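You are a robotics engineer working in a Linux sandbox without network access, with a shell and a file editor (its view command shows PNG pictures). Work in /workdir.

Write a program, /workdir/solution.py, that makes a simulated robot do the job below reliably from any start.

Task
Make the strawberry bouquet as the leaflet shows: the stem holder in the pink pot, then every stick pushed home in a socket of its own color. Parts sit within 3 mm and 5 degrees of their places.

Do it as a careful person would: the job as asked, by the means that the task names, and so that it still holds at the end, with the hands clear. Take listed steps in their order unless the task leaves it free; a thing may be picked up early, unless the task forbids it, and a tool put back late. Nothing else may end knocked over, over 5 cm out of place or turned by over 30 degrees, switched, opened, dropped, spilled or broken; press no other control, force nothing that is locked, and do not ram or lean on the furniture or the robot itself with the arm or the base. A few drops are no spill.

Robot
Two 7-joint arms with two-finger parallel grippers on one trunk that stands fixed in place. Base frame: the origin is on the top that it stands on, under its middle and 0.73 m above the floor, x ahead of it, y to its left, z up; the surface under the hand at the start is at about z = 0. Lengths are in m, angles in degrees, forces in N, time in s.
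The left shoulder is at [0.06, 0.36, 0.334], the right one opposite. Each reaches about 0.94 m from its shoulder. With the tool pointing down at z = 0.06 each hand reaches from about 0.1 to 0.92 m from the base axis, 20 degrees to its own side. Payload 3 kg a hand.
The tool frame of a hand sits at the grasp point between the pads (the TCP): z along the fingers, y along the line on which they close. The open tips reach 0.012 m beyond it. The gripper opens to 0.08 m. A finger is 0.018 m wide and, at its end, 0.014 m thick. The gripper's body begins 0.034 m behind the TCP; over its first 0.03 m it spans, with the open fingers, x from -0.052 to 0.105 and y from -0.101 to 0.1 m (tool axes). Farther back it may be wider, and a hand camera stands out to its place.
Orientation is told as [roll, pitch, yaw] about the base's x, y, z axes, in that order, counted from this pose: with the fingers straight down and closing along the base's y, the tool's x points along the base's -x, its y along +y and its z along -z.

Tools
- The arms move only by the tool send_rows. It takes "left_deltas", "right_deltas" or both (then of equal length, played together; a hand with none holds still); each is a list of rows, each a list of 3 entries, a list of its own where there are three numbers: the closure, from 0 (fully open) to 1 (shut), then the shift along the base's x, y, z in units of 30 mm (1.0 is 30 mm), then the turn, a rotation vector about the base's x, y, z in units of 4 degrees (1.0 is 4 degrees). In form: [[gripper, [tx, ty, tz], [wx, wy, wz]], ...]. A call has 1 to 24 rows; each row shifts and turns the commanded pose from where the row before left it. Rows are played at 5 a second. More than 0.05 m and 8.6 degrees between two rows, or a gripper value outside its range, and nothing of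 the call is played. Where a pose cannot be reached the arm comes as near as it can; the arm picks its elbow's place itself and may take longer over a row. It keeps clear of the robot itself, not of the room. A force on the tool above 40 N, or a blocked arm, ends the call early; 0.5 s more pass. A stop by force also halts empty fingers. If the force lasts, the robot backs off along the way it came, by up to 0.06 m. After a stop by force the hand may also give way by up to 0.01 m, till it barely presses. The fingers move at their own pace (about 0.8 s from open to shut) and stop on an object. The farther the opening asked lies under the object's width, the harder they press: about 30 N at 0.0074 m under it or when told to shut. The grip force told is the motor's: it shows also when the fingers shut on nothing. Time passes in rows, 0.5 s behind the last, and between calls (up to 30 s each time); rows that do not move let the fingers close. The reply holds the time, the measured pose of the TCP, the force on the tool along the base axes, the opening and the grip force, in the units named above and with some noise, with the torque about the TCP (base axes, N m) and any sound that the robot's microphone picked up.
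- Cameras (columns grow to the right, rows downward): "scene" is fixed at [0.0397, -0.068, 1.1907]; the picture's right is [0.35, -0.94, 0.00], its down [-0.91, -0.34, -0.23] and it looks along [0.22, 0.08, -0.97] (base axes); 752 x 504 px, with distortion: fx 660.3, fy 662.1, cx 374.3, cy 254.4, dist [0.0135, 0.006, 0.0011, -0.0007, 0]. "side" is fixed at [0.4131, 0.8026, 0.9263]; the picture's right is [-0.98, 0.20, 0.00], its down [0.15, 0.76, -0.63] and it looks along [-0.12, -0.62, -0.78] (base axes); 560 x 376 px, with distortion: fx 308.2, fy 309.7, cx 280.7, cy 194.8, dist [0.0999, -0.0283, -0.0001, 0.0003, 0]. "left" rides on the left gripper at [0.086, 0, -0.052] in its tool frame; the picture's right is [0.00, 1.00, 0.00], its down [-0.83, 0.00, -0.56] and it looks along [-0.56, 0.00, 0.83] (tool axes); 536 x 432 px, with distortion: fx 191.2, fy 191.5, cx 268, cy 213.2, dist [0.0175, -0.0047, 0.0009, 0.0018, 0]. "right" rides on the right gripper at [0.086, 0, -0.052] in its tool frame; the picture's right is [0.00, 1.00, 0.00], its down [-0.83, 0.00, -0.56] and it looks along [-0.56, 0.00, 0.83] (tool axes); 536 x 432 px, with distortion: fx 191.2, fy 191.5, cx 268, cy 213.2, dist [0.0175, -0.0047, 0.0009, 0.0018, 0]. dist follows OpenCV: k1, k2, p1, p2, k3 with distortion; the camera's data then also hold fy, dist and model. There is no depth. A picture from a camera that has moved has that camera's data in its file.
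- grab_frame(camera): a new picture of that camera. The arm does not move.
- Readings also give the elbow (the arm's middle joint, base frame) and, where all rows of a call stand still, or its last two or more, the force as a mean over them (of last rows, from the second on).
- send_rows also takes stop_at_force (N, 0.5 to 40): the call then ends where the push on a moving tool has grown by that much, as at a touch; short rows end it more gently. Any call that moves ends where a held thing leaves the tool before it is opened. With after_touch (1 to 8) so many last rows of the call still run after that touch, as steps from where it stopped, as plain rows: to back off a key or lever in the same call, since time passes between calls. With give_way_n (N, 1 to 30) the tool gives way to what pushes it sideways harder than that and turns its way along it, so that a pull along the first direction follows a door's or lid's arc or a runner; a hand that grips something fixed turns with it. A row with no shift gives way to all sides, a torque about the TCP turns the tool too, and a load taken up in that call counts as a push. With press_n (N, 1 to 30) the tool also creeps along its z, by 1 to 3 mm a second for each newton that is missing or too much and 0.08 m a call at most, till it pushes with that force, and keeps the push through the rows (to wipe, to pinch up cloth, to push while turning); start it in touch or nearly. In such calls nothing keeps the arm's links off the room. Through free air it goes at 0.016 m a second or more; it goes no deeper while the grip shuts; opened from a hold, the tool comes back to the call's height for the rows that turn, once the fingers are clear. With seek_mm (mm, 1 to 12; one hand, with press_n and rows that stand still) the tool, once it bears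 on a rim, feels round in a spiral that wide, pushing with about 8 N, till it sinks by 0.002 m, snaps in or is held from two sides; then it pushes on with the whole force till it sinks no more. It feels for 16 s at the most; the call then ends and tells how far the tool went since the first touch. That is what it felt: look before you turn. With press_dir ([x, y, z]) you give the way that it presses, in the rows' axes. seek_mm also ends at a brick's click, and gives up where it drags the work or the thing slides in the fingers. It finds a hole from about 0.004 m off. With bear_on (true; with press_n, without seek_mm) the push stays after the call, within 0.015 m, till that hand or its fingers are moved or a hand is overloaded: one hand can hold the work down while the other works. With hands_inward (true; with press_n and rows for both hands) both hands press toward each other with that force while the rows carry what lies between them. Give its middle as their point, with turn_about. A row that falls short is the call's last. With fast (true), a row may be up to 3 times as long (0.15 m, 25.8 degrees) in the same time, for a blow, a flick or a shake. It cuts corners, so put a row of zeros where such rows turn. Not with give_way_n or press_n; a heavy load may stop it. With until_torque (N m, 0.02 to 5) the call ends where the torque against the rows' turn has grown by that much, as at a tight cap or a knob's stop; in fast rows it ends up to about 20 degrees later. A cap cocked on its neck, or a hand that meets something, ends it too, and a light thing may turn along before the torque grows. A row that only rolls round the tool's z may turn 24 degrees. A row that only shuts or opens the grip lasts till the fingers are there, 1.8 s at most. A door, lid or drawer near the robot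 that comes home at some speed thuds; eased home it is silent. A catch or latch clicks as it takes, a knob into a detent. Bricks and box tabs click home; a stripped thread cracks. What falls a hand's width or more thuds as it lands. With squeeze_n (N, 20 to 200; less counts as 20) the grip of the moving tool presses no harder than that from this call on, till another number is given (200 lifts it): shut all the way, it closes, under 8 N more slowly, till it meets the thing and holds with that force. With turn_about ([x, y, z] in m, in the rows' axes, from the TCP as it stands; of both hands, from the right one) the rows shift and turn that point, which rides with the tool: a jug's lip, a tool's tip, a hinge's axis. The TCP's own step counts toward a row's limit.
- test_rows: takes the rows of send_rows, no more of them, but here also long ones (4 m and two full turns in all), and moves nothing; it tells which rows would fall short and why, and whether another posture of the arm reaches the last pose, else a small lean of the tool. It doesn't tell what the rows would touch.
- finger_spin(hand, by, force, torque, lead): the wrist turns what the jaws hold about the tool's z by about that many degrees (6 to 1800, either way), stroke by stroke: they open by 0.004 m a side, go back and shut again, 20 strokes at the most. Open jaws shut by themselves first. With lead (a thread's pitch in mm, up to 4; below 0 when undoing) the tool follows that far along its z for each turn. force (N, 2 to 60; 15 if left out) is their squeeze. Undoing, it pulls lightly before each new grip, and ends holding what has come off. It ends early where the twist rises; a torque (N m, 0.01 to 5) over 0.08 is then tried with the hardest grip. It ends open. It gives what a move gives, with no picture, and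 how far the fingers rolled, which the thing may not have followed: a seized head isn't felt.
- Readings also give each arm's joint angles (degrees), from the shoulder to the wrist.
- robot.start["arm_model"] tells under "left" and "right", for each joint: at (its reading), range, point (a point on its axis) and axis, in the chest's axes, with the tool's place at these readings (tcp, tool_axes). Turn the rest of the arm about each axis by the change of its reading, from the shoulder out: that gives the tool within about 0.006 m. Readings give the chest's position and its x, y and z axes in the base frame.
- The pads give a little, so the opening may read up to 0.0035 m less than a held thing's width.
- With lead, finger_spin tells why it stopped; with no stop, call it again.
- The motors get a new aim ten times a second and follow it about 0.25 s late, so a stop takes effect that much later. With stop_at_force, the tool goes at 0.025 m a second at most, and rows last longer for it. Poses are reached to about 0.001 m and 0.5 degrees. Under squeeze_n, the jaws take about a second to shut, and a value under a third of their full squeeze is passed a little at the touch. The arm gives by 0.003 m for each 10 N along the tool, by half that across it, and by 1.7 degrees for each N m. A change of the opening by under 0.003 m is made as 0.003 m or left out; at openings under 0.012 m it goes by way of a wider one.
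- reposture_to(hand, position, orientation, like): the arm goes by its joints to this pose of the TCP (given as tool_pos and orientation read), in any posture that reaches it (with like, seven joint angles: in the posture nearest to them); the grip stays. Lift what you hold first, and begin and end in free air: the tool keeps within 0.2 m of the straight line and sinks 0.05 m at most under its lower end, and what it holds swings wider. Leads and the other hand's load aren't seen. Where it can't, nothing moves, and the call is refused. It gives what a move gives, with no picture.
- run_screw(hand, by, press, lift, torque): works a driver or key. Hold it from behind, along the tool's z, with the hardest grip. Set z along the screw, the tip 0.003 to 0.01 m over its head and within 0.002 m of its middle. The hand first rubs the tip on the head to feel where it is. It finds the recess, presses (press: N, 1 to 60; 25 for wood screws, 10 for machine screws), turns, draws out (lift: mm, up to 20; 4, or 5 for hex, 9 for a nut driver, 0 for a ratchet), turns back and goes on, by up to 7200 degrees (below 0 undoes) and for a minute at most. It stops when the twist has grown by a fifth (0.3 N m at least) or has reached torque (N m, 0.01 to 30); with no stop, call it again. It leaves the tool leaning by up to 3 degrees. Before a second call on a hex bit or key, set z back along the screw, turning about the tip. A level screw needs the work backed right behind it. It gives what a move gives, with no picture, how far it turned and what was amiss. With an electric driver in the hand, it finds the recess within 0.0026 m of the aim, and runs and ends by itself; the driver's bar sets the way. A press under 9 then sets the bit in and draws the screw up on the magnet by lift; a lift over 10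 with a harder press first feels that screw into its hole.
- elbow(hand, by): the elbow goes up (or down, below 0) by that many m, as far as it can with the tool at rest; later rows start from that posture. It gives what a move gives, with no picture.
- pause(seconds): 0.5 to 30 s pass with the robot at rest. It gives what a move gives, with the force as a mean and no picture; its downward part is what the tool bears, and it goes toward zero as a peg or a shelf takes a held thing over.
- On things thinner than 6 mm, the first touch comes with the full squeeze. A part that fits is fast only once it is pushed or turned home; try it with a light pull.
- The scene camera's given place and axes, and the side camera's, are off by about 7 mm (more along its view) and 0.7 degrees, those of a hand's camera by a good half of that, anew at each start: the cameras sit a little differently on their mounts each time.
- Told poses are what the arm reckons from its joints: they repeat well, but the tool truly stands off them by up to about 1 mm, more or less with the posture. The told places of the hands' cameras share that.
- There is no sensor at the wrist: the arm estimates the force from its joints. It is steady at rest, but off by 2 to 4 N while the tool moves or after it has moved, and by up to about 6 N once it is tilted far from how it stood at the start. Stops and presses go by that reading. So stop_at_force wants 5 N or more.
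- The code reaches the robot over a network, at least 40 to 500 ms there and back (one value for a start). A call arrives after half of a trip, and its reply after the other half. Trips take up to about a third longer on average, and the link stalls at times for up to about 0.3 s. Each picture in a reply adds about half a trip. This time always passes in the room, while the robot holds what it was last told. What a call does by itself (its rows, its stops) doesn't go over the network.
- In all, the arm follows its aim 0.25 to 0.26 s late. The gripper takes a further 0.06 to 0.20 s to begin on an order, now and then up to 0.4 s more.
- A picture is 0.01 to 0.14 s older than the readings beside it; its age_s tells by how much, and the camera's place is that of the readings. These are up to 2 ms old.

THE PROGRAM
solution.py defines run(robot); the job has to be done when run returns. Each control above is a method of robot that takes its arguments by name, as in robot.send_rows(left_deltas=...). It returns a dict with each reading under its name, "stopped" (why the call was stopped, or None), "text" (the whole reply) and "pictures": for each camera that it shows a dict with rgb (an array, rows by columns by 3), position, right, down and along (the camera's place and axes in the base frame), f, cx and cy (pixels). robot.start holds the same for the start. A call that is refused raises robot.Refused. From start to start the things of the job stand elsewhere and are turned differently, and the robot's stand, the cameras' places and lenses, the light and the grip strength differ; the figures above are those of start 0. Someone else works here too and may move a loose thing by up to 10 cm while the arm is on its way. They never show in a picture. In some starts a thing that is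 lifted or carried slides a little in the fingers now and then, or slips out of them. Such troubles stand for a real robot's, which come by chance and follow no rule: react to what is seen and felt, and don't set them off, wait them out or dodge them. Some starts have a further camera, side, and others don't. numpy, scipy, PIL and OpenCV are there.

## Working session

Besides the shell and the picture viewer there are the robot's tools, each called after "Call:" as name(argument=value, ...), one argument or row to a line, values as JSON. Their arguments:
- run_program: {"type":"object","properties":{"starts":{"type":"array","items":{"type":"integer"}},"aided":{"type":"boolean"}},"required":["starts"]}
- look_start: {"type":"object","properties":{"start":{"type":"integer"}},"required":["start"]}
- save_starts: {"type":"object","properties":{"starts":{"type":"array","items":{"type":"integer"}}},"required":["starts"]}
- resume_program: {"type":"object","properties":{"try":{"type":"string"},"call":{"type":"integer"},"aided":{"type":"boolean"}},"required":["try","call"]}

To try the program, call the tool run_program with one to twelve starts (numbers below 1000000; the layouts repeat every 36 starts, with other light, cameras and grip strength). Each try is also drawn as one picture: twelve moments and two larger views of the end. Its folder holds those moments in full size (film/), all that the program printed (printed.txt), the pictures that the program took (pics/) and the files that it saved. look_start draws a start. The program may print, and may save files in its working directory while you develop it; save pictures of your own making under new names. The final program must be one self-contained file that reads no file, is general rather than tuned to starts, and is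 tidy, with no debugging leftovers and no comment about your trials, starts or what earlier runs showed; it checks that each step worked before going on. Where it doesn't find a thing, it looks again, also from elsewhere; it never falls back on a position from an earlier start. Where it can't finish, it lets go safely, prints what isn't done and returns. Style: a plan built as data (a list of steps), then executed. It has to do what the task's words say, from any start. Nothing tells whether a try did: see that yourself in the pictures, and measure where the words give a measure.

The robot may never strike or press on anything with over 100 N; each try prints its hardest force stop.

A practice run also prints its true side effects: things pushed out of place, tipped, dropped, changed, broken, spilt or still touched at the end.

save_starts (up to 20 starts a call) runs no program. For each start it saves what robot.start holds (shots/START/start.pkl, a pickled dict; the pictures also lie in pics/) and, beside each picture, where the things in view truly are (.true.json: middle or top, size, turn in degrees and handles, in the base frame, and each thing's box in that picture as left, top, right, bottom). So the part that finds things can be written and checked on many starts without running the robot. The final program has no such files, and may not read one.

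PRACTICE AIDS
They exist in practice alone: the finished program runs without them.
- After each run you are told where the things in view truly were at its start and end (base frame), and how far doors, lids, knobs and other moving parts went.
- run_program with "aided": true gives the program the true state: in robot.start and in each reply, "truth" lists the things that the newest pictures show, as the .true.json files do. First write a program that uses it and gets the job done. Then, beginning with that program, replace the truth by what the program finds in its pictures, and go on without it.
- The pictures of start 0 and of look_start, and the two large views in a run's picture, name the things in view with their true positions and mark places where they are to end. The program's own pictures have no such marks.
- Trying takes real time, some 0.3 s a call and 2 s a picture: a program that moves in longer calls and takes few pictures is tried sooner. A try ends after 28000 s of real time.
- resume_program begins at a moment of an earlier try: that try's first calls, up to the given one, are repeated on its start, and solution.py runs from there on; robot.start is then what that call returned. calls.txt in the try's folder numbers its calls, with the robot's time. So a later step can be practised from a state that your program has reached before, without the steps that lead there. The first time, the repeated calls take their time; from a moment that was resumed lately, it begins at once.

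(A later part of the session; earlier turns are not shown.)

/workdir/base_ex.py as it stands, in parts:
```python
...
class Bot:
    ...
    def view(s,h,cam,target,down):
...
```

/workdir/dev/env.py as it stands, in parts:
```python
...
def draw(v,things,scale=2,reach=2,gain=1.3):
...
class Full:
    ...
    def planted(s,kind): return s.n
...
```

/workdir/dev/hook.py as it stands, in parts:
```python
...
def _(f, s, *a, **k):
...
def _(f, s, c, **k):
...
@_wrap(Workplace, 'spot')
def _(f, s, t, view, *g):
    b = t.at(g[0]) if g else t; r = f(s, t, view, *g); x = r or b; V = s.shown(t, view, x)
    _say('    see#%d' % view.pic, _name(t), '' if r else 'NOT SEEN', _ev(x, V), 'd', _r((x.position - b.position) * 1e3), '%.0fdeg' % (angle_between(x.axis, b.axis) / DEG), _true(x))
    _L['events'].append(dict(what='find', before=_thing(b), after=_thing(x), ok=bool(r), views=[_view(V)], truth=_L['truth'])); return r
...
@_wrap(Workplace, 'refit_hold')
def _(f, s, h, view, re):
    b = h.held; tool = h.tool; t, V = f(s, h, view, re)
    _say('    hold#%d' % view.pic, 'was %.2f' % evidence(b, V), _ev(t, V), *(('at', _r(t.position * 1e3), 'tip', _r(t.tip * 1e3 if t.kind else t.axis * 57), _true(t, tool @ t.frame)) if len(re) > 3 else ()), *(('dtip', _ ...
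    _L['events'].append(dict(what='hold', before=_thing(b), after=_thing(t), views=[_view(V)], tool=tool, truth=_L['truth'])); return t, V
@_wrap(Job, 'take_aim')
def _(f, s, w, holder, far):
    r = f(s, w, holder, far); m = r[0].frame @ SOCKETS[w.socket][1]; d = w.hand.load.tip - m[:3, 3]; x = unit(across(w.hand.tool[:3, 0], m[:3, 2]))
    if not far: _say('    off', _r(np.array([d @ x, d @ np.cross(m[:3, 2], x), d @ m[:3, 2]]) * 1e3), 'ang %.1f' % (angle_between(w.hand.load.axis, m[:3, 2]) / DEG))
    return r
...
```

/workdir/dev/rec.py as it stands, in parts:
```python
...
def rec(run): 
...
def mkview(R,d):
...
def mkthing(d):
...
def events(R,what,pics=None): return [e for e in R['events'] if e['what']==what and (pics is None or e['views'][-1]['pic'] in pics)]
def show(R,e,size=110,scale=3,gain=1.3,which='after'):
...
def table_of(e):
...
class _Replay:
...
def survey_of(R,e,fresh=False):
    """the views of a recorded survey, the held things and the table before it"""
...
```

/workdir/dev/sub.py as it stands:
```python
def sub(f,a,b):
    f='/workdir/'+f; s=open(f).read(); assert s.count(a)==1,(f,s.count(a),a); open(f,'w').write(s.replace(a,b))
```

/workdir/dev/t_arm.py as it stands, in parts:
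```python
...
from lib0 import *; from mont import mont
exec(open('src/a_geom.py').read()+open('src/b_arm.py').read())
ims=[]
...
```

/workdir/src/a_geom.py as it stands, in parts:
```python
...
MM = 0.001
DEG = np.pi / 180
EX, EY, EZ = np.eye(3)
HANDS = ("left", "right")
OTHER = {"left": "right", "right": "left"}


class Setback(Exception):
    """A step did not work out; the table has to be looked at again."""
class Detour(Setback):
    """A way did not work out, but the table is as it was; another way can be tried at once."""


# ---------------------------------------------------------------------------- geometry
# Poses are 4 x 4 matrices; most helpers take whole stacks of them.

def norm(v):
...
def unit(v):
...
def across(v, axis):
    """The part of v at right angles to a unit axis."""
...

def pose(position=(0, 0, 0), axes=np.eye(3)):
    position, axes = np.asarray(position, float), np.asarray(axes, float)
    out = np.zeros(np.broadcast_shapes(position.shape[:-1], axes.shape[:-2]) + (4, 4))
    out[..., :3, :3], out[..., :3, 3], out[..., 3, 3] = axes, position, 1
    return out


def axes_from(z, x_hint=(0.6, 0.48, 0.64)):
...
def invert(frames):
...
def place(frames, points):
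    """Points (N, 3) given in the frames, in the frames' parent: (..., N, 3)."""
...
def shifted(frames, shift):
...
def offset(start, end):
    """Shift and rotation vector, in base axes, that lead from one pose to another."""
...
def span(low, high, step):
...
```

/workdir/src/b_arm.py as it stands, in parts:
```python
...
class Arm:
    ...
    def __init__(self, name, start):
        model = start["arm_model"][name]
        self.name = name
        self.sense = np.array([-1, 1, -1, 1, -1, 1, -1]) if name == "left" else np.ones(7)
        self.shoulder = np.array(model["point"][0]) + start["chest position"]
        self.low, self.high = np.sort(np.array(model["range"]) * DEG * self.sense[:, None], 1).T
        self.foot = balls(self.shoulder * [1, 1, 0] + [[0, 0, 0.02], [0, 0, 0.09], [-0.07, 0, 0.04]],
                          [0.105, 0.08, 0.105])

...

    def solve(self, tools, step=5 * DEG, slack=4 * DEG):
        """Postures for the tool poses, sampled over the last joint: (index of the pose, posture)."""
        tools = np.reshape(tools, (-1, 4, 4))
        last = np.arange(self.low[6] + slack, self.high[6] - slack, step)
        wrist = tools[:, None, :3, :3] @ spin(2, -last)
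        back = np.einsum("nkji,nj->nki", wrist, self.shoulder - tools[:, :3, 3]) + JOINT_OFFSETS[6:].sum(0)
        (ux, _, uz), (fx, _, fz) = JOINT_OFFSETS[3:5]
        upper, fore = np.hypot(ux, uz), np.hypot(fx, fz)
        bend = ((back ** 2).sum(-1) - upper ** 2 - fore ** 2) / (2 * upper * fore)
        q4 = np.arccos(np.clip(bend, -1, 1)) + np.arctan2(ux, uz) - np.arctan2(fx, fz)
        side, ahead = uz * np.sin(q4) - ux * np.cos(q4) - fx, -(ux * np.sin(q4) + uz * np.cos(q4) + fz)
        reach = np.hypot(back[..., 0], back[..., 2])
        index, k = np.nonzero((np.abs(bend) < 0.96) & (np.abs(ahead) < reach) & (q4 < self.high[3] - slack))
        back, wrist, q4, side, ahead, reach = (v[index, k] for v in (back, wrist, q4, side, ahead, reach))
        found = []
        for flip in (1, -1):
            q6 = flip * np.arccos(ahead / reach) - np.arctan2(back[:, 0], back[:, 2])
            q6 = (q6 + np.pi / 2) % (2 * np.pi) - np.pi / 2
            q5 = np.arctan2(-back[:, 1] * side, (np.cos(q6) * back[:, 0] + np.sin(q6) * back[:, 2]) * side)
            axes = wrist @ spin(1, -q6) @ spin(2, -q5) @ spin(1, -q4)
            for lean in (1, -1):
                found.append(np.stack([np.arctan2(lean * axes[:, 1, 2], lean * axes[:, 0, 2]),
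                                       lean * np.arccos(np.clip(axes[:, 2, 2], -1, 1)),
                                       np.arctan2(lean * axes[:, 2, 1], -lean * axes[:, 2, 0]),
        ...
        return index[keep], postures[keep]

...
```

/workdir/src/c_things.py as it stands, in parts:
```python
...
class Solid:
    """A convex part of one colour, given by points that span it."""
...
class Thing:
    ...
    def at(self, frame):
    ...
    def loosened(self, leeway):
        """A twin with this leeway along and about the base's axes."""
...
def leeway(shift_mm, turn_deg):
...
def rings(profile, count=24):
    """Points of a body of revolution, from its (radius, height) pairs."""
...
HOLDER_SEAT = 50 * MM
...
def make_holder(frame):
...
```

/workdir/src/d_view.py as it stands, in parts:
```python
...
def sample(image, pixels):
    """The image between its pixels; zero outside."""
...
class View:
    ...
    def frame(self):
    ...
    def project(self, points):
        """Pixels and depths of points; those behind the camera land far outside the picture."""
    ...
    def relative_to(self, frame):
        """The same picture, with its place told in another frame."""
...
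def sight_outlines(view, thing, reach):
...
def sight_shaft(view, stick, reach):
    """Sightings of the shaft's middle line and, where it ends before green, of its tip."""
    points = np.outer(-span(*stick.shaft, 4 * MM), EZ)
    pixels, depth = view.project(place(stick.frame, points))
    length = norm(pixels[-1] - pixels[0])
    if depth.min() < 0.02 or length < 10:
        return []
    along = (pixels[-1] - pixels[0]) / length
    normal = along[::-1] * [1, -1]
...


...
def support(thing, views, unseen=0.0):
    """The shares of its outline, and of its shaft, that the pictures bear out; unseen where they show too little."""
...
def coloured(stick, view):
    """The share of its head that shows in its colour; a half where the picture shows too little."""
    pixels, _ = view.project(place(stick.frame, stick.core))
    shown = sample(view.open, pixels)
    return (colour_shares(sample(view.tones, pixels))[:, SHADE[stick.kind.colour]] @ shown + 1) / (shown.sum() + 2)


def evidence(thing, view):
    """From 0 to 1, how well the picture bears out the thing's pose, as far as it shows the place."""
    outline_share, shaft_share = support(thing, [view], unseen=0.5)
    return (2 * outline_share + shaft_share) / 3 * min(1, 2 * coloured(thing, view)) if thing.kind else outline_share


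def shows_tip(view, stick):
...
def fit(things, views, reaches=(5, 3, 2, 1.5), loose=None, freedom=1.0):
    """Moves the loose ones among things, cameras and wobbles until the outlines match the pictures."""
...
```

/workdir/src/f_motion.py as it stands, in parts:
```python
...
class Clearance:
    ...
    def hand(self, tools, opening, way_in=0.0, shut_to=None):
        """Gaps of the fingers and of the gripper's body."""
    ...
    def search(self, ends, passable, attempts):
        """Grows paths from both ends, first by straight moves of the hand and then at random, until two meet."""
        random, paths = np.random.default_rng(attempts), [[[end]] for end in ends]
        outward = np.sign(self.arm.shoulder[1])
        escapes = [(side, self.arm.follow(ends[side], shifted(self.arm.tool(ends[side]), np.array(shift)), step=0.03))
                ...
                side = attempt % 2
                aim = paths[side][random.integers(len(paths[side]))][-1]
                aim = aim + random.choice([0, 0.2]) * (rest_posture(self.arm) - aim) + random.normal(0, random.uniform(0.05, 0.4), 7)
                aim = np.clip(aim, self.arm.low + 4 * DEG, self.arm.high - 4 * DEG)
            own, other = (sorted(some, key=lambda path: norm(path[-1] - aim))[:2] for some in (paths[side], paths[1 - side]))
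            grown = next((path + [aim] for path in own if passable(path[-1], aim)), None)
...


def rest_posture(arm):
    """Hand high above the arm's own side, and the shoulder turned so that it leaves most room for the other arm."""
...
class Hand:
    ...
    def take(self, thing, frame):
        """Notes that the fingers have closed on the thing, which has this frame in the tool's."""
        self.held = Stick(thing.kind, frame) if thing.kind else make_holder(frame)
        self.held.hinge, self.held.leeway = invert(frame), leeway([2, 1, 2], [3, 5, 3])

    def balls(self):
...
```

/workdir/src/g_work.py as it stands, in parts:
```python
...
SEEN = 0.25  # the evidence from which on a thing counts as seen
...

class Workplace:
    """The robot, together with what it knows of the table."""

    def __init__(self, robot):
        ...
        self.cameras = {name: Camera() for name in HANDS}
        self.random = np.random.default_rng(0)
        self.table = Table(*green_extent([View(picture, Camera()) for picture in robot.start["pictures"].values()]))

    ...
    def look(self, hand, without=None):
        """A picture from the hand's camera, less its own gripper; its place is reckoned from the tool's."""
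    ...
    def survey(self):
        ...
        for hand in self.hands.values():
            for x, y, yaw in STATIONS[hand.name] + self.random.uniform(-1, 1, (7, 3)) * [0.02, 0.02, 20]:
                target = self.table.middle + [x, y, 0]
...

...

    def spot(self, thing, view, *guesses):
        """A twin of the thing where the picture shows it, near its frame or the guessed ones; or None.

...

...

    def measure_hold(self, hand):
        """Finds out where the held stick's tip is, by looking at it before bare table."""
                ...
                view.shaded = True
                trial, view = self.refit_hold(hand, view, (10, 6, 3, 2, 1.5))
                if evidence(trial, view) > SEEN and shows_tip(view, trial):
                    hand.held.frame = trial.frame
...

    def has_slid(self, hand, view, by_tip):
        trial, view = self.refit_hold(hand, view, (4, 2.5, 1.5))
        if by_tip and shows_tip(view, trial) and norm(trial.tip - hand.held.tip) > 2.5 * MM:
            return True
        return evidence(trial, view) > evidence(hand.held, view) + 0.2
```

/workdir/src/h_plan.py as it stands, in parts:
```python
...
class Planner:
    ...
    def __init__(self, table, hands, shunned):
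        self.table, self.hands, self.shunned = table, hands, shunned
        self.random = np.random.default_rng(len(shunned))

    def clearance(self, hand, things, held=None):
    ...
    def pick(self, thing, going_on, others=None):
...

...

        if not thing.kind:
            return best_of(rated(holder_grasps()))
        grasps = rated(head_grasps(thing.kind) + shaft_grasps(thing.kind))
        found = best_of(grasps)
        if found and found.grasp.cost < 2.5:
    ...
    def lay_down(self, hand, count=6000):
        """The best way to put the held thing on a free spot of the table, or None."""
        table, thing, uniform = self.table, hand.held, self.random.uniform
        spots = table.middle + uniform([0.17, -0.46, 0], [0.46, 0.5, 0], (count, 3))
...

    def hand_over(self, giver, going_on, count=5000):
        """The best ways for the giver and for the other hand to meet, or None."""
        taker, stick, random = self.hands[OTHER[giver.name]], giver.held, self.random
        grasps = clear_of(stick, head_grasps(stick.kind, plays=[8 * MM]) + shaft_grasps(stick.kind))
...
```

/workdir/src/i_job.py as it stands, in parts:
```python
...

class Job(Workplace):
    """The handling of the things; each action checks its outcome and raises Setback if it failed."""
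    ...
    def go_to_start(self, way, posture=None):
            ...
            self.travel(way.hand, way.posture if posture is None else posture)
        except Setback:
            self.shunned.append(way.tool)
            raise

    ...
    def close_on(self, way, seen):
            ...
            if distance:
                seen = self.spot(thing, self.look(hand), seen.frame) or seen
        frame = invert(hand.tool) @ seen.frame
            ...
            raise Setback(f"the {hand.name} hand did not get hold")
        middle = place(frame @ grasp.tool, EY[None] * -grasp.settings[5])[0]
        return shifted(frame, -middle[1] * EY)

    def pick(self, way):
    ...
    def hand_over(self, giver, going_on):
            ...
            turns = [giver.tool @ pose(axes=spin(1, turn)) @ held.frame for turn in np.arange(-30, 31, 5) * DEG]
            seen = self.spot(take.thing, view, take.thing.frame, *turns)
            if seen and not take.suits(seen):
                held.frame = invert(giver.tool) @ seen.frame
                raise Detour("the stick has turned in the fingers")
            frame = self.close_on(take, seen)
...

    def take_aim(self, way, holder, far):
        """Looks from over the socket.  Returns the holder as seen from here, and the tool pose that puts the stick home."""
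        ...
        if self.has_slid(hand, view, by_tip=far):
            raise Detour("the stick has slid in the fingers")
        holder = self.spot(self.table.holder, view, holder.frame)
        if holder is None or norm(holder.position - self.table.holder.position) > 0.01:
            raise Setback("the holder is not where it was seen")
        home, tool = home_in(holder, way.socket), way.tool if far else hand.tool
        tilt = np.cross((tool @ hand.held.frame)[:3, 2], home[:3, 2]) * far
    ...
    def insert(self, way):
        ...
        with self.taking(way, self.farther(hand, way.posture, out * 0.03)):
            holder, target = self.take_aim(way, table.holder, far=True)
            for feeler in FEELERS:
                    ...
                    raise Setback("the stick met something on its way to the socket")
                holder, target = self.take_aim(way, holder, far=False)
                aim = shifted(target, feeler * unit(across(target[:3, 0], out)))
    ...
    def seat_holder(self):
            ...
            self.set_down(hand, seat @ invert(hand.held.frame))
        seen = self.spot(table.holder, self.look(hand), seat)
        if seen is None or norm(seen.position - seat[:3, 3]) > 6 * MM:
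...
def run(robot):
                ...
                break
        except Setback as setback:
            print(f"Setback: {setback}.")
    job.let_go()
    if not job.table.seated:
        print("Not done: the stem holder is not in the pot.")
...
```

```bash
cd /workdir && cp -r src backup/src_ctx6 && cat > /tmp/e1.py <<'EOF'
exec(open('dev/sub.py').read())
# g: one source of chance, limits that the robot's own planner accepts
sub('src/a_geom.py','''OTHER = {"left": "right", "right": "left"}
''','''OTHER = {"left": "right", "right": "left"}
RANDOM = np.random.default_rng(0)
''')
sub('src/a_geom.py','''another way can be tried at once."""
''','''another way can be tried at once."""


class Slide(Detour):
    """The load has shifted in the fingers; the way itself was sound."""
''')
sub('src/a_geom.py','''def pose(position''','''def turn_onto(a, b):
    """The small rotation that takes one direction onto another."""
    return Rotation.from_rotvec(np.cross(unit(a), unit(b))).as_matrix()


def pose(position''')
sub('src/b_arm.py','''        self.foot = balls(self.shoulder''','''        self.low[5] = max(self.low[5], -26 * DEG)  # bent back farther, the hand comes too near the forearm
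        self.foot = balls(self.shoulder''')
sub('src/b_arm.py','slack=4 * DEG):','slack=6 * DEG):')
sub('src/f_motion.py','random, paths = np.random.default_rng(attempts), [[[end]] for end in ends]\n        outward = np.sign(self.arm.shoulder[1])','paths, outward = [[[end]] for end in ends], np.sign(self.arm.shoulder[1])\n        low, high = self.arm.low + np.array([6, 6, 6, 56, 6, 6, 6]) * DEG, self.arm.high - 6 * DEG')
sub('src/f_motion.py','paths[side][random.integers','paths[side][RANDOM.integers')
sub('src/f_motion.py','''                aim = aim + random.choice([0, 0.2]) * (rest_posture(self.arm) - aim) + random.normal(0, random.uniform(0.05, 0.4), 7)
                aim = np.clip(aim, self.arm.low + 4 * DEG, self.arm.high - 4 * DEG)
''','''                aim = aim + RANDOM.choice([0, 0.2]) * (rest_posture(self.arm) - aim)
                aim = np.clip(aim + RANDOM.normal(0, RANDOM.uniform(0.05, 0.4), 7), low, high)
''')
sub('src/f_motion.py','''        self.held.hinge, self.held.leeway = invert(frame), leeway([2, 1, 2], [3, 5, 3])
''','''        self.held.hinge = invert(frame) @ pose(axes=axes_from(frame[:3, 2], np.cross(EY, frame[:3, 2])))
        self.held.leeway = leeway([2, 1, 2], [3, 5, 0.2 if thing.kind else 3])
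''')
import re
for f in ('src/g_work.py','src/h_plan.py'):
    s=open(f).read()
    s=s.replace('        self.random = np.random.default_rng(0)\n','').replace('        self.random = np.random.default_rng(len(shunned))\n','')
    s=s.replace('table, thing, uniform = self.table, hand.held, self.random.uniform','table, thing, uniform = self.table, hand.held, RANDOM.uniform')
    s=s.replace('taker, stick, random = self.hands[OTHER[giver.name]], giver.held, self.random','taker, stick = self.hands[OTHER[giver.name]], giver.held')
    s=s.replace('self.random.','RANDOM.'); s=re.sub(r'(?<![\w.])random\.','RANDOM.',s)
    open(f,'w').write(s)
# a: the pads square the stick up
sub('src/i_job.py','''        middle = place(frame @ grasp.tool, EY[None] * -grasp.settings[5])[0]
        return shifted(frame, -middle[1] * EY)
''','''        return squared_up(thing.at(frame), grasp)
''')
sub('src/i_job.py','''class Job(Workplace):''','''def squared_up(thing, grasp):
    """The thing's frame in the tool's, once the pads have drawn it to their middle and laid it flat against them."""
    short, aside = grasp.settings[4:6]
    middle, turn = place(thing.frame @ grasp.tool, np.array([[0, -aside, short]]))[0], np.eye(3)
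    if thing.kind and not grasp.on_head:
        turn = turn_onto(thing.axis, across(thing.axis, EY))
    elif thing.kind and thing.kind.flat and abs(thing.frame[1, 1]) > 0.7:
        turn = turn_onto(thing.frame[:3, 1], EY * thing.frame[1, 1])
    return pose(across(middle, EY), turn) @ pose(-middle) @ thing.frame


class Job(Workplace):''')
sub('src/i_job.py','''        except Setback:
            self.shunned.append(way.tool)
            way.hand.move''','''        except Setback as setback:
            if not isinstance(setback, Slide):
                self.shunned.append(way.tool)
            way.hand.move''')
sub('src/i_job.py','raise Detour("the stick has turned in the fingers")','raise Slide("the stick has turned in the fingers")')
sub('src/i_job.py','raise Detour("the stick has slid in the fingers")','raise Slide("the stick has slid in the fingers")')
EOF
python3 /tmp/e1.py && grep -n "andom" src/*.py | grep -v RANDOM; cat dev/t_hold.py; cat dev/env.py | head -30
```

```text
src/f_motion.py:107:        """Grows paths from both ends, first by straight moves of the hand and then at random, until two meet."""
src/h_plan.py:298:        """Random settings for grasps that come more or less from above."""
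exec(open('/workdir/dev/rec.py').read())
for run in sys.argv[1:]:
  R=rec(run)
  for e in events(R,'hold'):
    if e['before']['name']=='holder' or any(f['views'][-1]['pic']==e['views'][-1]['pic'] for f in events(R,'find')): continue
    out=[]
    for sh in (False,True):
        v=mkview(R,e['views'][-1]); v.shaded=sh; t=mkthing(e['before']); fit([t],[v],(10,6,3,2,1.5))
        out.append('%.2f %s %s %s'%(evidence(t,v),np.round(support(t,[v],.5),2),'T' if shows_tip(v,t) else '-',np.round(t.tip*1e3,1)))
    print(v.pic,e['before']['name'],' | '.join(out))
import sys,time,pickle,glob; sys.path.insert(0,'/workdir')
from lib0 import truth
from mont import mont
for _f in sorted(glob.glob('/workdir/src/*.py')): exec(compile(open(_f).read(),_f,'exec'))
np.set_printoptions(precision=3,suppress=True,linewidth=170)
_tb=StickSearch.take_best
def _take_best(s,guesses,needed,*a):
    hv=s.head_votes; n=len(s.table.sticks); last={}
    def rec_(g): v=hv(g); last.update(zip(g,v)); return v
    s.head_votes=rec_; _tb(s,guesses,needed,*a); del s.head_votes
    for x in s.table.sticks[n:]: x.score=last[x]*(1 if x.standing else np.sqrt(support(x,nearest_views(s.views,x.position)).prod()))
    s.table.rest=getattr(s.table,'rest',[])+[(needed,max([v for x,v in last.items() if x not in s.table.sticks and x.standing and all(norm(x.position-f.position)>.018 for f in s.table.sticks)],default=0))]
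StickSearch.take_best=_take_best
def survey_views(k):
    st,out=pickle.load(open(f'/workdir/data/{k}.pkl','rb'))
    cams={h:Camera() for h in('left','right','scene','side')}; V=[]
    arms={h:Arm(h,st) for h in HANDS}
    E={h:(camera_frame(st['pictures'][h])-pose(st[h+'_tool_pos'],Rotation.from_euler('xyz',st[h+'_orientation'],degrees=True).as_matrix()@TOOL_DOWN)@CAMERA_MOUNT)[:3,3] for h in HANDS}
    for h,p,r in out:
        v=View(p,cams[h]); v.rgb=cv2.undistort(p['rgb'],v.lens,p['dist']); v.name=h
        if h in HANDS: v.told=shifted(v.told,-E[h])
        if h in HANDS:
            v.hide_gripper(v.told@invert(CAMERA_MOUNT),r[h+'_opening'])
            for a in arms.values():
                b=a.balls(np.array(r[a.name+'_joint angles'])*DEG*a.sense,.08)
                v.paint_balls(v.open,b if a.name!=h else b[:15])
            v.paint_balls(v.open,POLE)
        V.append(v)
    return st,[v for v in V if v.name in HANDS],cams,[v for v in V if v.name not in HANDS]
def draw(v,things,scale=2,reach=2,gain=1.3):
```

```bash
cd /workdir && cat > /tmp/e2.py <<'EOF'
exec(open('dev/sub.py').read())
sub('src/d_view.py','''    shown = sample(view.open, pixels)
    return (colour_shares''','''    shown = sample(view.open, pixels)
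    if not stick.kind.flat:  # seen from its shaft's side, a berry hides behind its leaves
        shown = shown * np.clip(1.6 + 2.4 * unit(view.frame[:3, 3] - stick.position) @ stick.axis, 0, 1) ** 3
    return (colour_shares''')
sub('src/d_view.py','''    return (2 * outline_share + shaft_share) / 3 * min(1, 2 * coloured(thing, view)) if thing.kind else outline_share
''','''    if not thing.kind:
        return outline_share
    return (2 * outline_share + shaft_share) / 3 * min(1, 2 * coloured(thing, view)) * min(1, shaft_share / 0.2) ** 2
''')
EOF
python3 /tmp/e2.py; cat > dev/t_ev.py <<'EOF'
exec(open('/workdir/dev/rec.py').read())
# recorded sightings of sticks whose evidence is low now, or was
for d in sorted(glob.glob('/workdir/runs/01[1-9]*')):
  if not os.path.exists(d+'/rec.pkl'): continue
  R=rec(d.split('/')[-1])
  for e in events(R,'find'):
    if e['before']['name'] in('holder','pot') or 'cam' not in e['views'][-1]: continue
    try: v=mkview(R,e['views'][-1])
    except Exception as x: continue
    t=mkthing(e['before']); t=t.loosened(leeway([4,4,3],[2,2,4])) if not t.socket is not None else t
    fit([t],[v],(7,4,2.5,1.5)); ev=evidence(t,v)
    if ev<.3 or not e['ok']:
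        print(d[-11:],v.pic,e['before']['name'],'planted' if t.socket is not None else '','was',e['ok'],'ev %.2f'%ev,np.round([*support(t,[v],.5),coloured(t,v)],2),'facing %.2f'%(unit(v.frame[:3,3]-t.position)@t.axis),'d %.1f'%(norm(t.position-e['before']['frame'][:3,3])*1e3))
EOF
sed -i 's/^import sys,time,pickle,glob;/import os,sys,time,pickle,glob;/' dev/env.py; python3 dev/t_ev.py
```

```text
/013_start3 65 white planted was True ev 0.08 [0.11 0.69 0.14] facing 0.92 d 14.6
/013_start3 81 white planted was False ev 0.23 [0.09 0.51 0.5 ] facing 0.57 d 12.1
/013_start3 134 white  was False ev 0.07 [0.12 0.14 0.54] facing 0.20 d 6.9
/013_start6 82 white planted was True ev 0.25 [0.1  0.56 0.65] facing 0.28 d 14.1
/013_start6 87 white  was False ev 0.10 [0.13 0.27 0.28] facing 0.53 d 6.7
/015_start3 36 white planted was False ev 0.01 [0.09 0.21 0.06] facing 0.77 d 8.5
/015_start3 100 white planted was False ev 0.21 [0.15 0.35 0.59] facing 0.65 d 9.2
/015_start3 145 white  was False ev 0.14 [0.11 0.2  0.61] facing 0.30 d 9.4
/015_start6 59 white planted was True ev 0.25 [0.17 0.43 0.81] facing 0.44 d 9.6
/015_start6 96 red  was True ev 0.30 [0.53 0.17 0.86] facing 0.92 d 9.2
/016_start3 47 white planted was True ev 0.28 [0.17 0.51 0.82] facing 0.50 d 6.1
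/016_start3 171 pink planted was False ev 0.02 [0.04 0.48 0.07] facing 0.11 d 6.6
/016_start6 32 white planted was True ev 0.30 [0.66 0.16 0.86] facing 0.95 d 4.6
/016_start6 108 pink  was True ev 0.12 [0.5  0.11 0.79] facing -0.38 d 3.1
/016_start6 109 pink  was True ev 0.14 [0.53 0.12 0.77] facing -0.32 d 3.8
/016_start6 124 pink  was False ev 0.55 [0.57 0.5  0.5 ] facing -1.00 d 0.5
/016_start6 139 pink  was False ev 0.53 [0.54 0.5  0.5 ] facing -1.00 d 0.8
```

```bash
cd /workdir && cat > /tmp/s.py <<'EOF'
exec(open('/workdir/dev/rec.py').read())
ims=[]
for run,p in (('016_start3',47),('015_start6',59),('015_start3',100),('016_start6',32),('015_start6',96),('016_start3',171)):
    R=rec(run); e=events(R,'find',[p])[-1]; ims.append(show(R,e,size=100,scale=2))
cv2.imwrite('v/a.png',np.vstack([np.hstack(ims[:3]),np.hstack(ims[3:])]))
EOF
python3 /tmp/s.py
```

```text
(no output)
```

View /workdir/v/a.png

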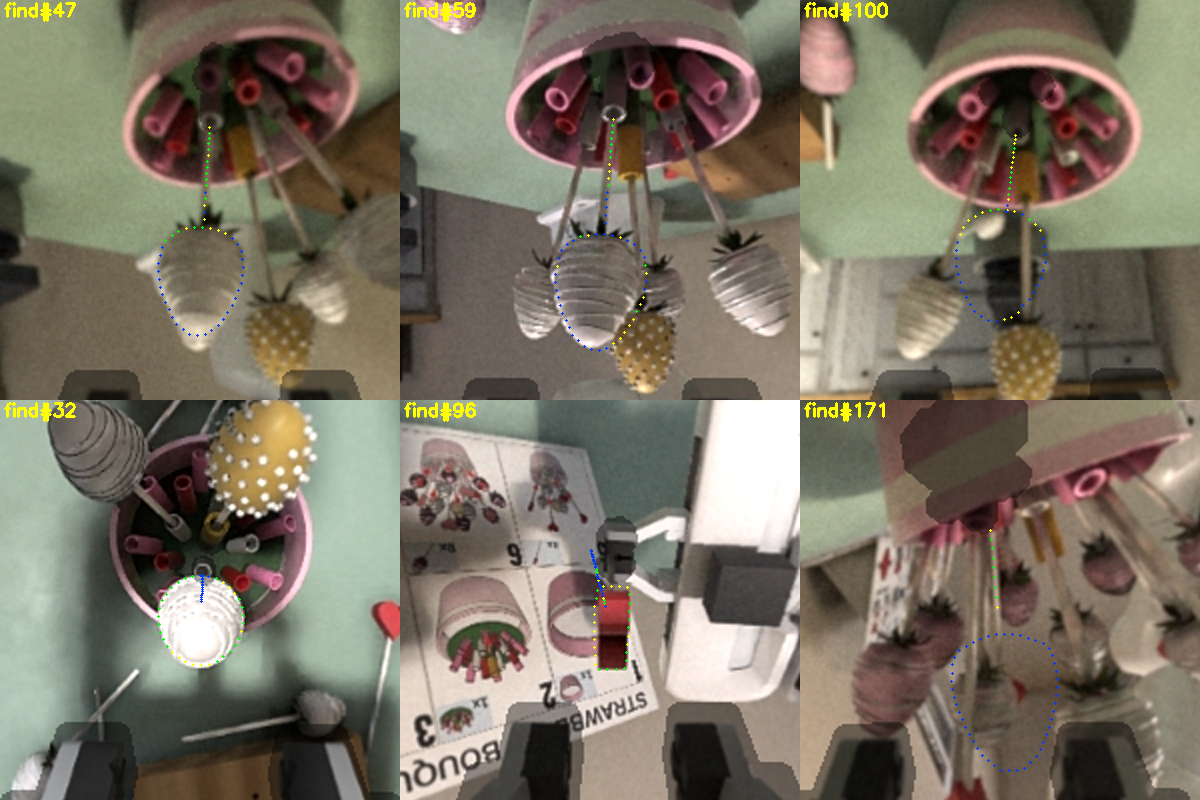

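```bash
cd /workdir && cat > /tmp/e3.py <<'EOF'
exec(open('dev/sub.py').read())
sub('src/d_view.py','''    points = np.outer(-span(*stick.shaft, 4 * MM), EZ)
    pixels, depth = view.project(place(stick.frame, points))
    length = norm(pixels[-1] - pixels[0])
    if depth.min() < 0.02 or length < 10:
        return []
''','''    points, eye = np.outer(-span(*stick.shaft, 4 * MM), EZ), (invert(stick.frame) @ view.frame)[:3, 3]
    if eye[2] > 0:  # the head hides a part of the shaft
        points = points[norm(across(eye, unit(points - eye))) > 19 * MM]
    pixels, depth = view.project(place(stick.frame, points))
    if len(points) < 3 or depth.min() < 0.02 or (length := norm(pixels[-1] - pixels[0])) < 10:
        return []
''')
sub('src/g_work.py','''class Workplace:''','''def best_fit(trials, reaches):
    """Fits each thing to its picture.  Returns the one borne out best, the first being favoured, and its evidence."""
    rated = []
    for thing, view in trials:
        fit([thing], [view], reaches)
        rated.append((thing, evidence(thing, view)))
    return max(rated, key=lambda pair: pair[1] * (1.15 if pair is rated[0] else 1))


def jostled(frame):
    """The frame, and the same a little off in each direction."""
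    return [frame, *shifted(frame, np.vstack([np.eye(3), -np.eye(3)]) * 6 * MM)]


class Workplace:''')
s=open('src/g_work.py').read()
a=s.index('    def spot(self'); b=s.index('    def measure_hold')
s=s[:a]+'''    def spot(self, thing, view, guesses=(), play=None, needed=SEEN):
        """A twin of the thing where the picture shows it, near its frame or the guessed ones; or None.

        An arm's told pose is off by a little, differently in each posture, so a hand is steered by
        where its own camera shows a thing from close by.
        """
        play = play or ([3, 3, 2.5], [2, 2, 4]) if thing.kind else play or ([3, 3, 1], [0.2, 0.2, 2])
        trials = [thing.at(frame).loosened(leeway(*play)) for frame in list(guesses) or [thing.frame]]
        best, borne_out = best_fit([(trial, self.shown(thing, view, trial)) for trial in trials], (7, 4, 2.5, 1.5))
        return best if borne_out > needed else None

    def spot_in_pot(self, view):
        """The seated holder as the picture shows it.  It goes by the pot, whose rim shows when the sticks hide the holder."""
        pot, holder = self.spot(self.table.pot, view), self.table.holder
        if pot is None or norm(pot.position - self.table.pot.position) > 8 * MM:
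            raise Setback("the pot is not where it was seen")
        return self.spot(holder, view, [shifted(holder.frame, pot.position - self.table.pot.position)], (0.8, [0.2, 0.2, 1.5]), -1)

    def refit_hold(self, hand, view, reaches, guesses=()):
        """The held thing fitted to the picture, and the picture with its place told in the tool's frame."""
        view = view.relative_to(hand.tool)
        return best_fit([(hand.held.at(frame), view) for frame in list(guesses) or [hand.held.frame]], reaches)[0], view

'''+s[b:]
a=s.index('    def has_slid')
s=s[:a]+'''    def has_slid(self, hand, view, by_tip):
        trial, view = self.refit_hold(hand, view, (4, 2.5, 1.5))
        return norm(trial.tip - hand.held.tip) > 2.2 * MM and (
            by_tip and shows_tip(view, trial) or evidence(trial, view) > evidence(hand.held, view) + 0.08)
'''
s=s.replace('''(10, 6, 3, 2, 1.5))
                if evidence(trial, view) > SEEN and shows_tip(view, trial):''','''(10, 6, 3, 2, 1.5), jostled(hand.held.frame))
                if evidence(trial, view) > SEEN and coloured(trial, view) > 0.5 and shows_tip(view, trial):''')
s=s.replace('play = play or ([3, 3, 2.5], [2, 2, 4]) if thing.kind else play or ([3, 3, 1], [0.2, 0.2, 2])','play = play or (([3, 3, 2.5], [2, 2, 4]) if thing.kind else ([3, 3, 1], [0.2, 0.2, 2]))')
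open('src/g_work.py','w').write(s)
sub('src/i_job.py','self.spot(thing, self.look(hand), seen.frame) or seen','self.spot(thing, self.look(hand), [seen.frame]) or seen')
sub('src/i_job.py','self.spot(take.thing, view, take.thing.frame, *turns)','self.spot(take.thing, view, jostled(take.thing.frame) + turns)')
sub('src/i_job.py','''        holder = self.spot(self.table.holder, view, holder.frame)
        if holder is None or norm(holder.position - self.table.holder.position) > 0.01:
            raise Setback("the holder is not where it was seen")
''','''        holder = self.spot_in_pot(view)
''')
sub('src/i_job.py','def take_aim(self, way, holder, far):','def take_aim(self, way, far):')
sub('src/i_job.py','self.take_aim(way, table.holder, far=True)','self.take_aim(way, far=True)')
sub('src/i_job.py','self.take_aim(way, holder, far=False)','self.take_aim(way, far=False)')
sub('src/i_job.py','seen = self.spot(table.holder, self.look(hand), seat)','seen = self.spot(table.holder, self.look(hand), [seat])')
sub('dev/hook.py','''def _(f, s, t, view, *g):
    b = t.at(g[0]) if g else t; r = f(s, t, view, *g);''','''def _(f, s, t, view, *g):
    b = t.at(g[0][0]) if g else t; r = f(s, t, view, *g);''')
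sub('dev/hook.py','''def _(f, s, h, view, re):
    b = h.held; tool = h.tool; t, V = f(s, h, view, re)''','''def _(f, s, h, view, re, *g):
    b = h.held; tool = h.tool; t, V = f(s, h, view, re, *g)''')
sub('dev/hook.py','''def _(f, s, w, holder, far):
    r = f(s, w, holder, far);''','''def _(f, s, w, far):
    r = f(s, w, far);''')
EOF
python3 /tmp/e3.py; python3 dev/t_ev.py
```

```text
/013_start3 65 white planted was True ev 0.08 [0.17 0.5  0.14] facing 0.93 d 5.0
/013_start3 81 white planted was False ev 0.23 [0.09 0.51 0.5 ] facing 0.57 d 12.1
/013_start3 134 white  was False ev 0.07 [0.12 0.14 0.54] facing 0.20 d 6.9
/013_start6 82 white planted was True ev 0.25 [0.1  0.56 0.65] facing 0.28 d 14.1
/013_start6 87 white  was False ev 0.10 [0.13 0.27 0.28] facing 0.53 d 6.7
/015_start3 36 white planted was False ev 0.02 [0.1  0.25 0.06] facing 0.77 d 10.8
/015_start3 100 white planted was False ev 0.22 [0.15 0.37 0.59] facing 0.65 d 9.2
/015_start3 145 white  was False ev 0.14 [0.11 0.2  0.61] facing 0.30 d 9.4
/015_start6 59 white planted was True ev 0.25 [0.17 0.43 0.81] facing 0.44 d 9.6
/016_start3 47 white planted was True ev 0.28 [0.17 0.51 0.82] facing 0.50 d 6.1
/016_start3 171 pink planted was False ev 0.02 [0.04 0.48 0.07] facing 0.11 d 6.6
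/016_start6 108 pink  was True ev 0.12 [0.5  0.11 0.79] facing -0.38 d 3.1
/016_start6 109 pink  was True ev 0.14 [0.53 0.12 0.77] facing -0.32 d 3.8
/016_start6 124 pink  was False ev 0.55 [0.57 0.5  0.5 ] facing -1.00 d 0.5
/016_start6 139 pink  was False ev 0.53 [0.54 0.5  0.5 ] facing -1.00 d 0.8
```

```bash
cd /workdir && python3 - <<'EOF'
exec(open('dev/sub.py').read())
sub('src/i_job.py','seen = self.spot(table.holder, self.look(hand), [seat])','seen = self.spot(table.holder, self.look(hand), [seat], (3, [0.3, 0.3, 2]))')
EOF
cat > dev/t_pot.py <<'EOF'
exec(open('/workdir/dev/rec.py').read())
for run in sys.argv[1:]:
    R=rec(run); P=_Replay(R); W=Job(P); S=events(R,'survey'); W.table=table_of(S[0]); last=table_of(S[-1])
    rd={}; n=0
    for c,kw,rep in R['calls']:
        if c!='grab_frame': cur=rep
        else: n+=1; rd[n]=(kw['camera'],cur)
    out=[]; planted=[]; held=None
    for e in R['events']:
        if e['what']=='hold': held=mkthing(e['before'])
        if e['what']=='find' and e['before']['socket'] is not None and e['ok']: planted.append(mkthing(e['after']))
        if e['what']=='find' and e['before']['name']=='holder' and e['before']['frame'][2,3]>.03 and held is not None and held.kind:
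            d=e['views'][-1]; h,W.readings=rd[d['pic']]; P.n=d['pic']; W.cameras[h].frame=d['cam']; W.cameras[h].green=d['green']
            for x in W.hands.values(): x.held=None
            W.hands[h].held=held; W.table.sticks=list(planted); W.table.holder=make_holder(pose(W.table.pot.position+EZ*HOLDER_SEAT,last.holder.frame[:3,:3]))
            v=W.look(W.hands[h]); pot=W.spot(W.table.pot,v,needed=-1); ev=evidence(pot,W.shown(W.table.pot,v,pot))
            try: H=W.spot_in_pot(v)
            except Setback: print('lost',d['pic'],ev); continue
            tr=[x for x in e['truth'] if x['name']=='stem holder']
            if not tr: continue
            c=np.array(tr[0]['centre'])-EZ*tr[0]['size'][2]/2
            out.append([d['pic'],ev,*(H.position-c)*1e3,*(e['after']['frame'][:3,3]-c)*1e3,offset(last.holder.frame,H.frame)[1][2]/DEG])
    o=np.array(out); print(run,len(o),'pot ev min',np.sort(o[:,1])[:4],'new sd',o[:,2:5].std(0),'mean',o[:,2:5].mean(0),'max',np.abs(o[:,2:5]).max(0),'old sd',o[:,5:8].std(0),np.abs(o[:,5:8]).max(0),'yaw',o[:,8].mean().round(2),o[:,8].std().round(2))
EOF
python3 dev/t_pot.py 016_start0 016_start3 016_start6
```

```text
016_start0 52 pot ev min [0.574 0.587 0.605 0.625] new sd [0.629 0.771 0.265] mean [-0.388  0.154 -0.515] max [1.576 2.564 1.373] old sd [0.952 0.95  1.348] [2.535 2.18  5.784] yaw 0.15 0.58
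016_start3 52 pot ev min [0.274 0.309 0.39  0.418] new sd [0.971 1.423 0.407] mean [-0.426  0.112 -0.298] max [2.701 4.538 1.067] old sd [1.261 1.954 1.445] [3.273 8.526 6.5  ] yaw -1.01 0.89
016_start6 34 pot ev min [0.423 0.534 0.581 0.605] new sd [0.689 1.325 0.291] mean [-0.449 -0.543 -0.407] max [2.063 5.432 1.068] old sd [0.942 0.894 1.308] [2.296 3.025 4.018] yaw -0.79 0.71
```

```bash
cd /workdir && cat >> dev/t_pot.py <<'EOF'
    print(np.round(o[norm(o[:,2:4])>2.3],1))
EOF
python3 - <<'EOF'
s=open('/workdir/dev/t_pot.py').read()
s=s.replace("for run in sys.argv[1:]:","ims=[]\nfor run in sys.argv[1:]:")
s=s.replace("    o=np.array(out)","""            if norm(out[-1][2:4])>2.6:
                p=pic(R,d['pic']); V=W.shown(W.table.pot,v,pot); V.rgb=cv2.undistort(p['rgb'],v.lens,np.array(p['dist'])); im=draw(V,[pot,H],3,gain=1.6); c=v.project(pot.position+EZ*.076)[0].clip(100,[436,332]).astype(int)*3
                im=cv2.resize(im[c[1]-300:c[1]+300,c[0]-300:c[0]+300],(480,480),interpolation=cv2.INTER_AREA); cv2.putText(im,str(d['pic']),(4,16),0,.6,(0,255,255),2); ims.append(im)
    o=np.array(out)""")
s+="\nims=ims[:6]+[0*ims[0]]*(6-len(ims)); cv2.imwrite('v/a.png',np.vstack([np.hstack(ims[:3]),np.hstack(ims[3:])]))\n"
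open('/workdir/dev/t_pot.py','w').write(s)
EOF
python3 dev/t_pot.py 016_start3 016_start6 | grep -v ^016
```

```text
[[142.    0.4  -0.2  -2.7  -1.1  -1.5  -1.5  -1.   -0. ]
 [143.    0.3  -0.3  -4.5  -0.8  -0.2  -1.2  -0.5  -0.4]
 [147.    0.5  -2.7   1.8  -0.4  -3.3  -0.8   0.2   0.3]
 [149.    0.5  -2.5   0.6   0.4  -2.1   0.3   1.   -0.6]
 [153.    0.5  -2.2   1.4   0.9  -1.5   0.8   0.6   0.2]
 [155.    0.5  -1.6   1.7   0.8  -1.5   1.1   0.9  -1.4]
 [162.    0.3  -0.6   2.4  -0.4   0.9   2.2   0.9  -0.8]
 [163.    0.4  -1.4   3.3  -0.5   1.3   1.9   0.7  -1.6]
 [164.    0.4  -0.9   3.2  -0.7   1.5   3.8   1.5  -1.4]
 [165.    0.4  -1.1   3.4  -0.6   1.3   3.5   0.1  -1.4]
 [168.    0.6  -2.    1.7  -0.4  -2.8   5.6  -0.1  -0.8]]
[[160.    0.5  -0.5  -4.4  -0.2  -1.1  -0.1   1.7   0.3]
 [161.    0.4  -0.6  -5.4   0.1  -1.4  -0.    1.1   0.8]]
```

View /workdir/v/a.png

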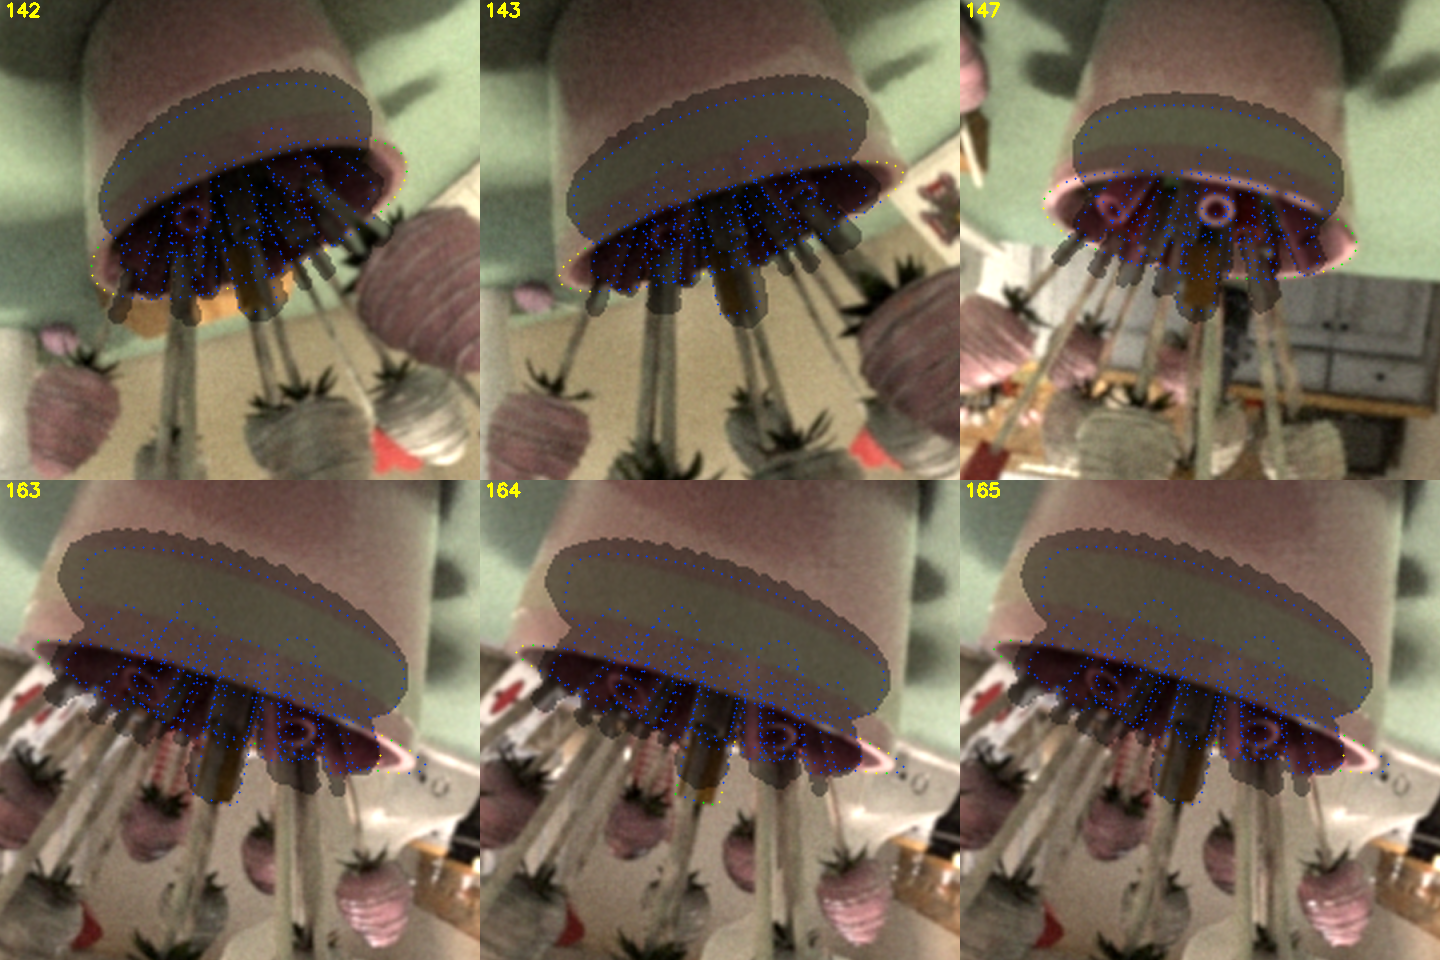

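```bash
cd /workdir && python3 - <<'EOF'
s=open('/workdir/dev/t_pot.py').read()
a=s.index("            v=W.look"); 
s=s[:a]+'''            v=W.look(W.hands[h]); tr=[x for x in e['truth'] if x['name']=='stem holder']
            if not tr: continue
            c=np.array(tr[0]['centre'])-EZ*tr[0]['size'][2]/2; row=[]
            for pl,hl in PL:
                pot=W.spot(W.table.pot,v,(),([pl,pl,min(pl,1)],.2),-1); ev=evidence(pot,W.shown(W.table.pot,v,pot))
                H=W.spot(W.table.holder,v,[shifted(W.table.holder.frame,pot.position-W.table.pot.position)],(hl,[.2,.2,1]),-1)
                row.append([ev,*(H.position-c)*1e3])
            out.append(row)
    o=np.array(out); print(run,'survey pot err',(W.table.pot.position-c)[:2]*1e3)
    for i,p in enumerate(PL): print('  ',p,'ev %.2f'%o[:,i,0].min(),'rms',np.sqrt((o[:,i,1:]**2).mean(0)),'max',np.abs(o[:,i,1:]).max(0))
'''
s=s.replace('ims=[]','PL=[(3,.8),(1.2,.6),(.7,.5),(.4,.4),(.2,.2)]')
open('/workdir/dev/t_pot.py','w').write(s)
EOF
python3 dev/t_pot.py 016_start0 016_start3 016_start6
```

```text
016_start0 survey pot err [-0.343 -0.423]
   (3, 0.8) ev 0.57 rms [0.733 0.767 0.576] max [1.553 2.561 1.36 ]
   (1.2, 0.6) ev 0.57 rms [0.755 0.771 0.733] max [1.411 2.389 1.307]
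   (0.7, 0.5) ev 0.57 rms [0.773 0.757 0.704] max [1.409 2.145 1.204]
   (0.4, 0.4) ev 0.43 rms [0.827 0.735 0.6  ] max [1.388 1.853 0.944]
   (0.2, 0.2) ev 0.36 rms [0.972 0.826 0.532] max [1.392 1.759 0.637]
016_start3 survey pot err [ 1.12 -0.06]
   (3, 0.8) ev 0.28 rms [1.039 1.426 0.503] max [2.665 4.44  1.07 ]
   (1.2, 0.6) ev 0.18 rms [0.694 0.794 0.535] max [1.208 1.614 0.863]
   (0.7, 0.5) ev 0.17 rms [0.662 0.76  0.529] max [1.161 1.465 0.919]
   (0.4, 0.4) ev 0.18 rms [0.699 0.782 0.481] max [1.156 1.422 0.77 ]
   (0.2, 0.2) ev 0.19 rms [0.85  0.867 0.481] max [1.212 1.205 0.582]
016_start6 survey pot err [-0.552 -0.445]
   (3, 0.8) ev 0.43 rms [0.828 1.432 0.5  ] max [2.07  5.456 1.048]
   (1.2, 0.6) ev 0.39 rms [0.723 0.929 0.585] max [1.999 2.115 1.315]
   (0.7, 0.5) ev 0.38 rms [0.651 0.917 0.572] max [1.76  1.834 1.327]
   (0.4, 0.4) ev 0.37 rms [0.561 0.943 0.524] max [1.268 1.704 1.19 ]
   (0.2, 0.2) ev 0.35 rms [0.51  1.072 0.497] max [0.86  1.554 0.746]
```

```bash
cd /workdir && cat > /tmp/s.py <<'EOF'
exec(open('/workdir/dev/rec.py').read())
for run in ('016_start0','016_start6','016_start3'):
    R=rec(run); e=events(R,'survey')[0]; V,_=survey_of(R,e); 
    for h in HANDS: 
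        for v in V: pass
    T=table_of(e)
    for v in V:
        h=R['P'][v.pic][0]; v.camera.frame=e['cams'][h][0]
    out=[]
    for top in (66.0,66.7):
      for foot in np.arange(49,58,1.):
        p=T.pot.at(T.pot.frame); p.solids=(Solid(rings([(top*MM,.076),(foot*MM,0)],60),'pink'),)
        offs=[];tr=[]
        for v in V:
            s=sight_outlines(v,p,2.5); low=s.points[:,2]<.045; d=norm(place(p.frame,s.points)-v.frame[:3,3])/v.focus[0]*1e3
            offs+=list((s.offsets*d)[low]); tr+=list(s.trust[low])
        out.append('%.0f:%.2f(%.0f)'%(foot,np.average(offs,weights=tr),sum(tr)))
      print(run,top,' '.join(out)); out=[]
EOF
python3 /tmp/s.py
```

```text
016_start0 66.0 49:-4.73(50) 50:-4.99(47) 51:-5.37(44) 52:-5.14(42) 53:-5.19(40) 54:-5.04(36) 55:-4.77(34) 56:-5.06(29) 57:-5.10(27)
016_start0 66.7 49:-4.78(48) 50:-5.28(44) 51:-5.62(42) 52:-5.49(39) 53:-5.39(37) 54:-5.33(34) 55:-5.14(29) 56:-5.05(29) 57:-5.39(25)
016_start6 66.0 49:-4.62(28) 50:-4.05(30) 51:-3.58(31) 52:-3.53(32) 53:-3.17(33) 54:-2.90(36) 55:-2.33(43) 56:-2.48(44) 57:-2.80(47)
016_start6 66.7 49:-4.73(26) 50:-4.54(26) 51:-4.10(27) 52:-3.84(28) 53:-3.69(30) 54:-3.17(33) 55:-3.11(33) 56:-2.86(40) 57:-3.09(43)
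016_start3 66.0 49:-4.89(34) 50:-5.17(31) 51:-4.75(36) 52:-4.92(37) 53:-4.89(37) 54:-5.06(33) 55:-4.99(33) 56:-4.68(34) 57:-4.80(31)
016_start3 66.7 49:-5.15(33) 50:-5.42(30) 51:-5.64(29) 52:-5.37(33) 53:-5.40(33) 54:-5.15(33) 55:-5.29(30) 56:-5.26(29) 57:-4.95(29)
```

```bash
cd /workdir && cat > /tmp/s.py <<'EOF'
exec(open('/workdir/dev/rec.py').read())
R=rec('016_start0'); P=_Replay(R); W=Job(P); S=events(R,'survey'); T=table_of(S[0]); ims=[]
F=[e for e in events(R,'find') if e['before']['name']=='holder' and e['before']['frame'][2,3]>.03]
for e in F[-3::-7][:4]:
    v=mkview(R,e['views'][-1]); v.open[:]=1
    p=T.pot.at(T.pot.frame); p.solids=(Solid(rings([(66.7*MM,.076),(50*MM,0)],60),'pink'),)
    im=draw(v,[p],3,gain=1.5); c=v.project(p.position+EZ*.04)[0].clip(110,[426,322]).astype(int)*3
    ims.append(cv2.resize(im[c[1]-330:c[1]+330,c[0]-330:c[0]+330],(560,560),interpolation=cv2.INTER_AREA))
cv2.imwrite('v/a.png',np.vstack([np.hstack(ims[:2]),np.hstack(ims[2:])]))
EOF
python3 /tmp/s.py
```

```text
(no output)
```

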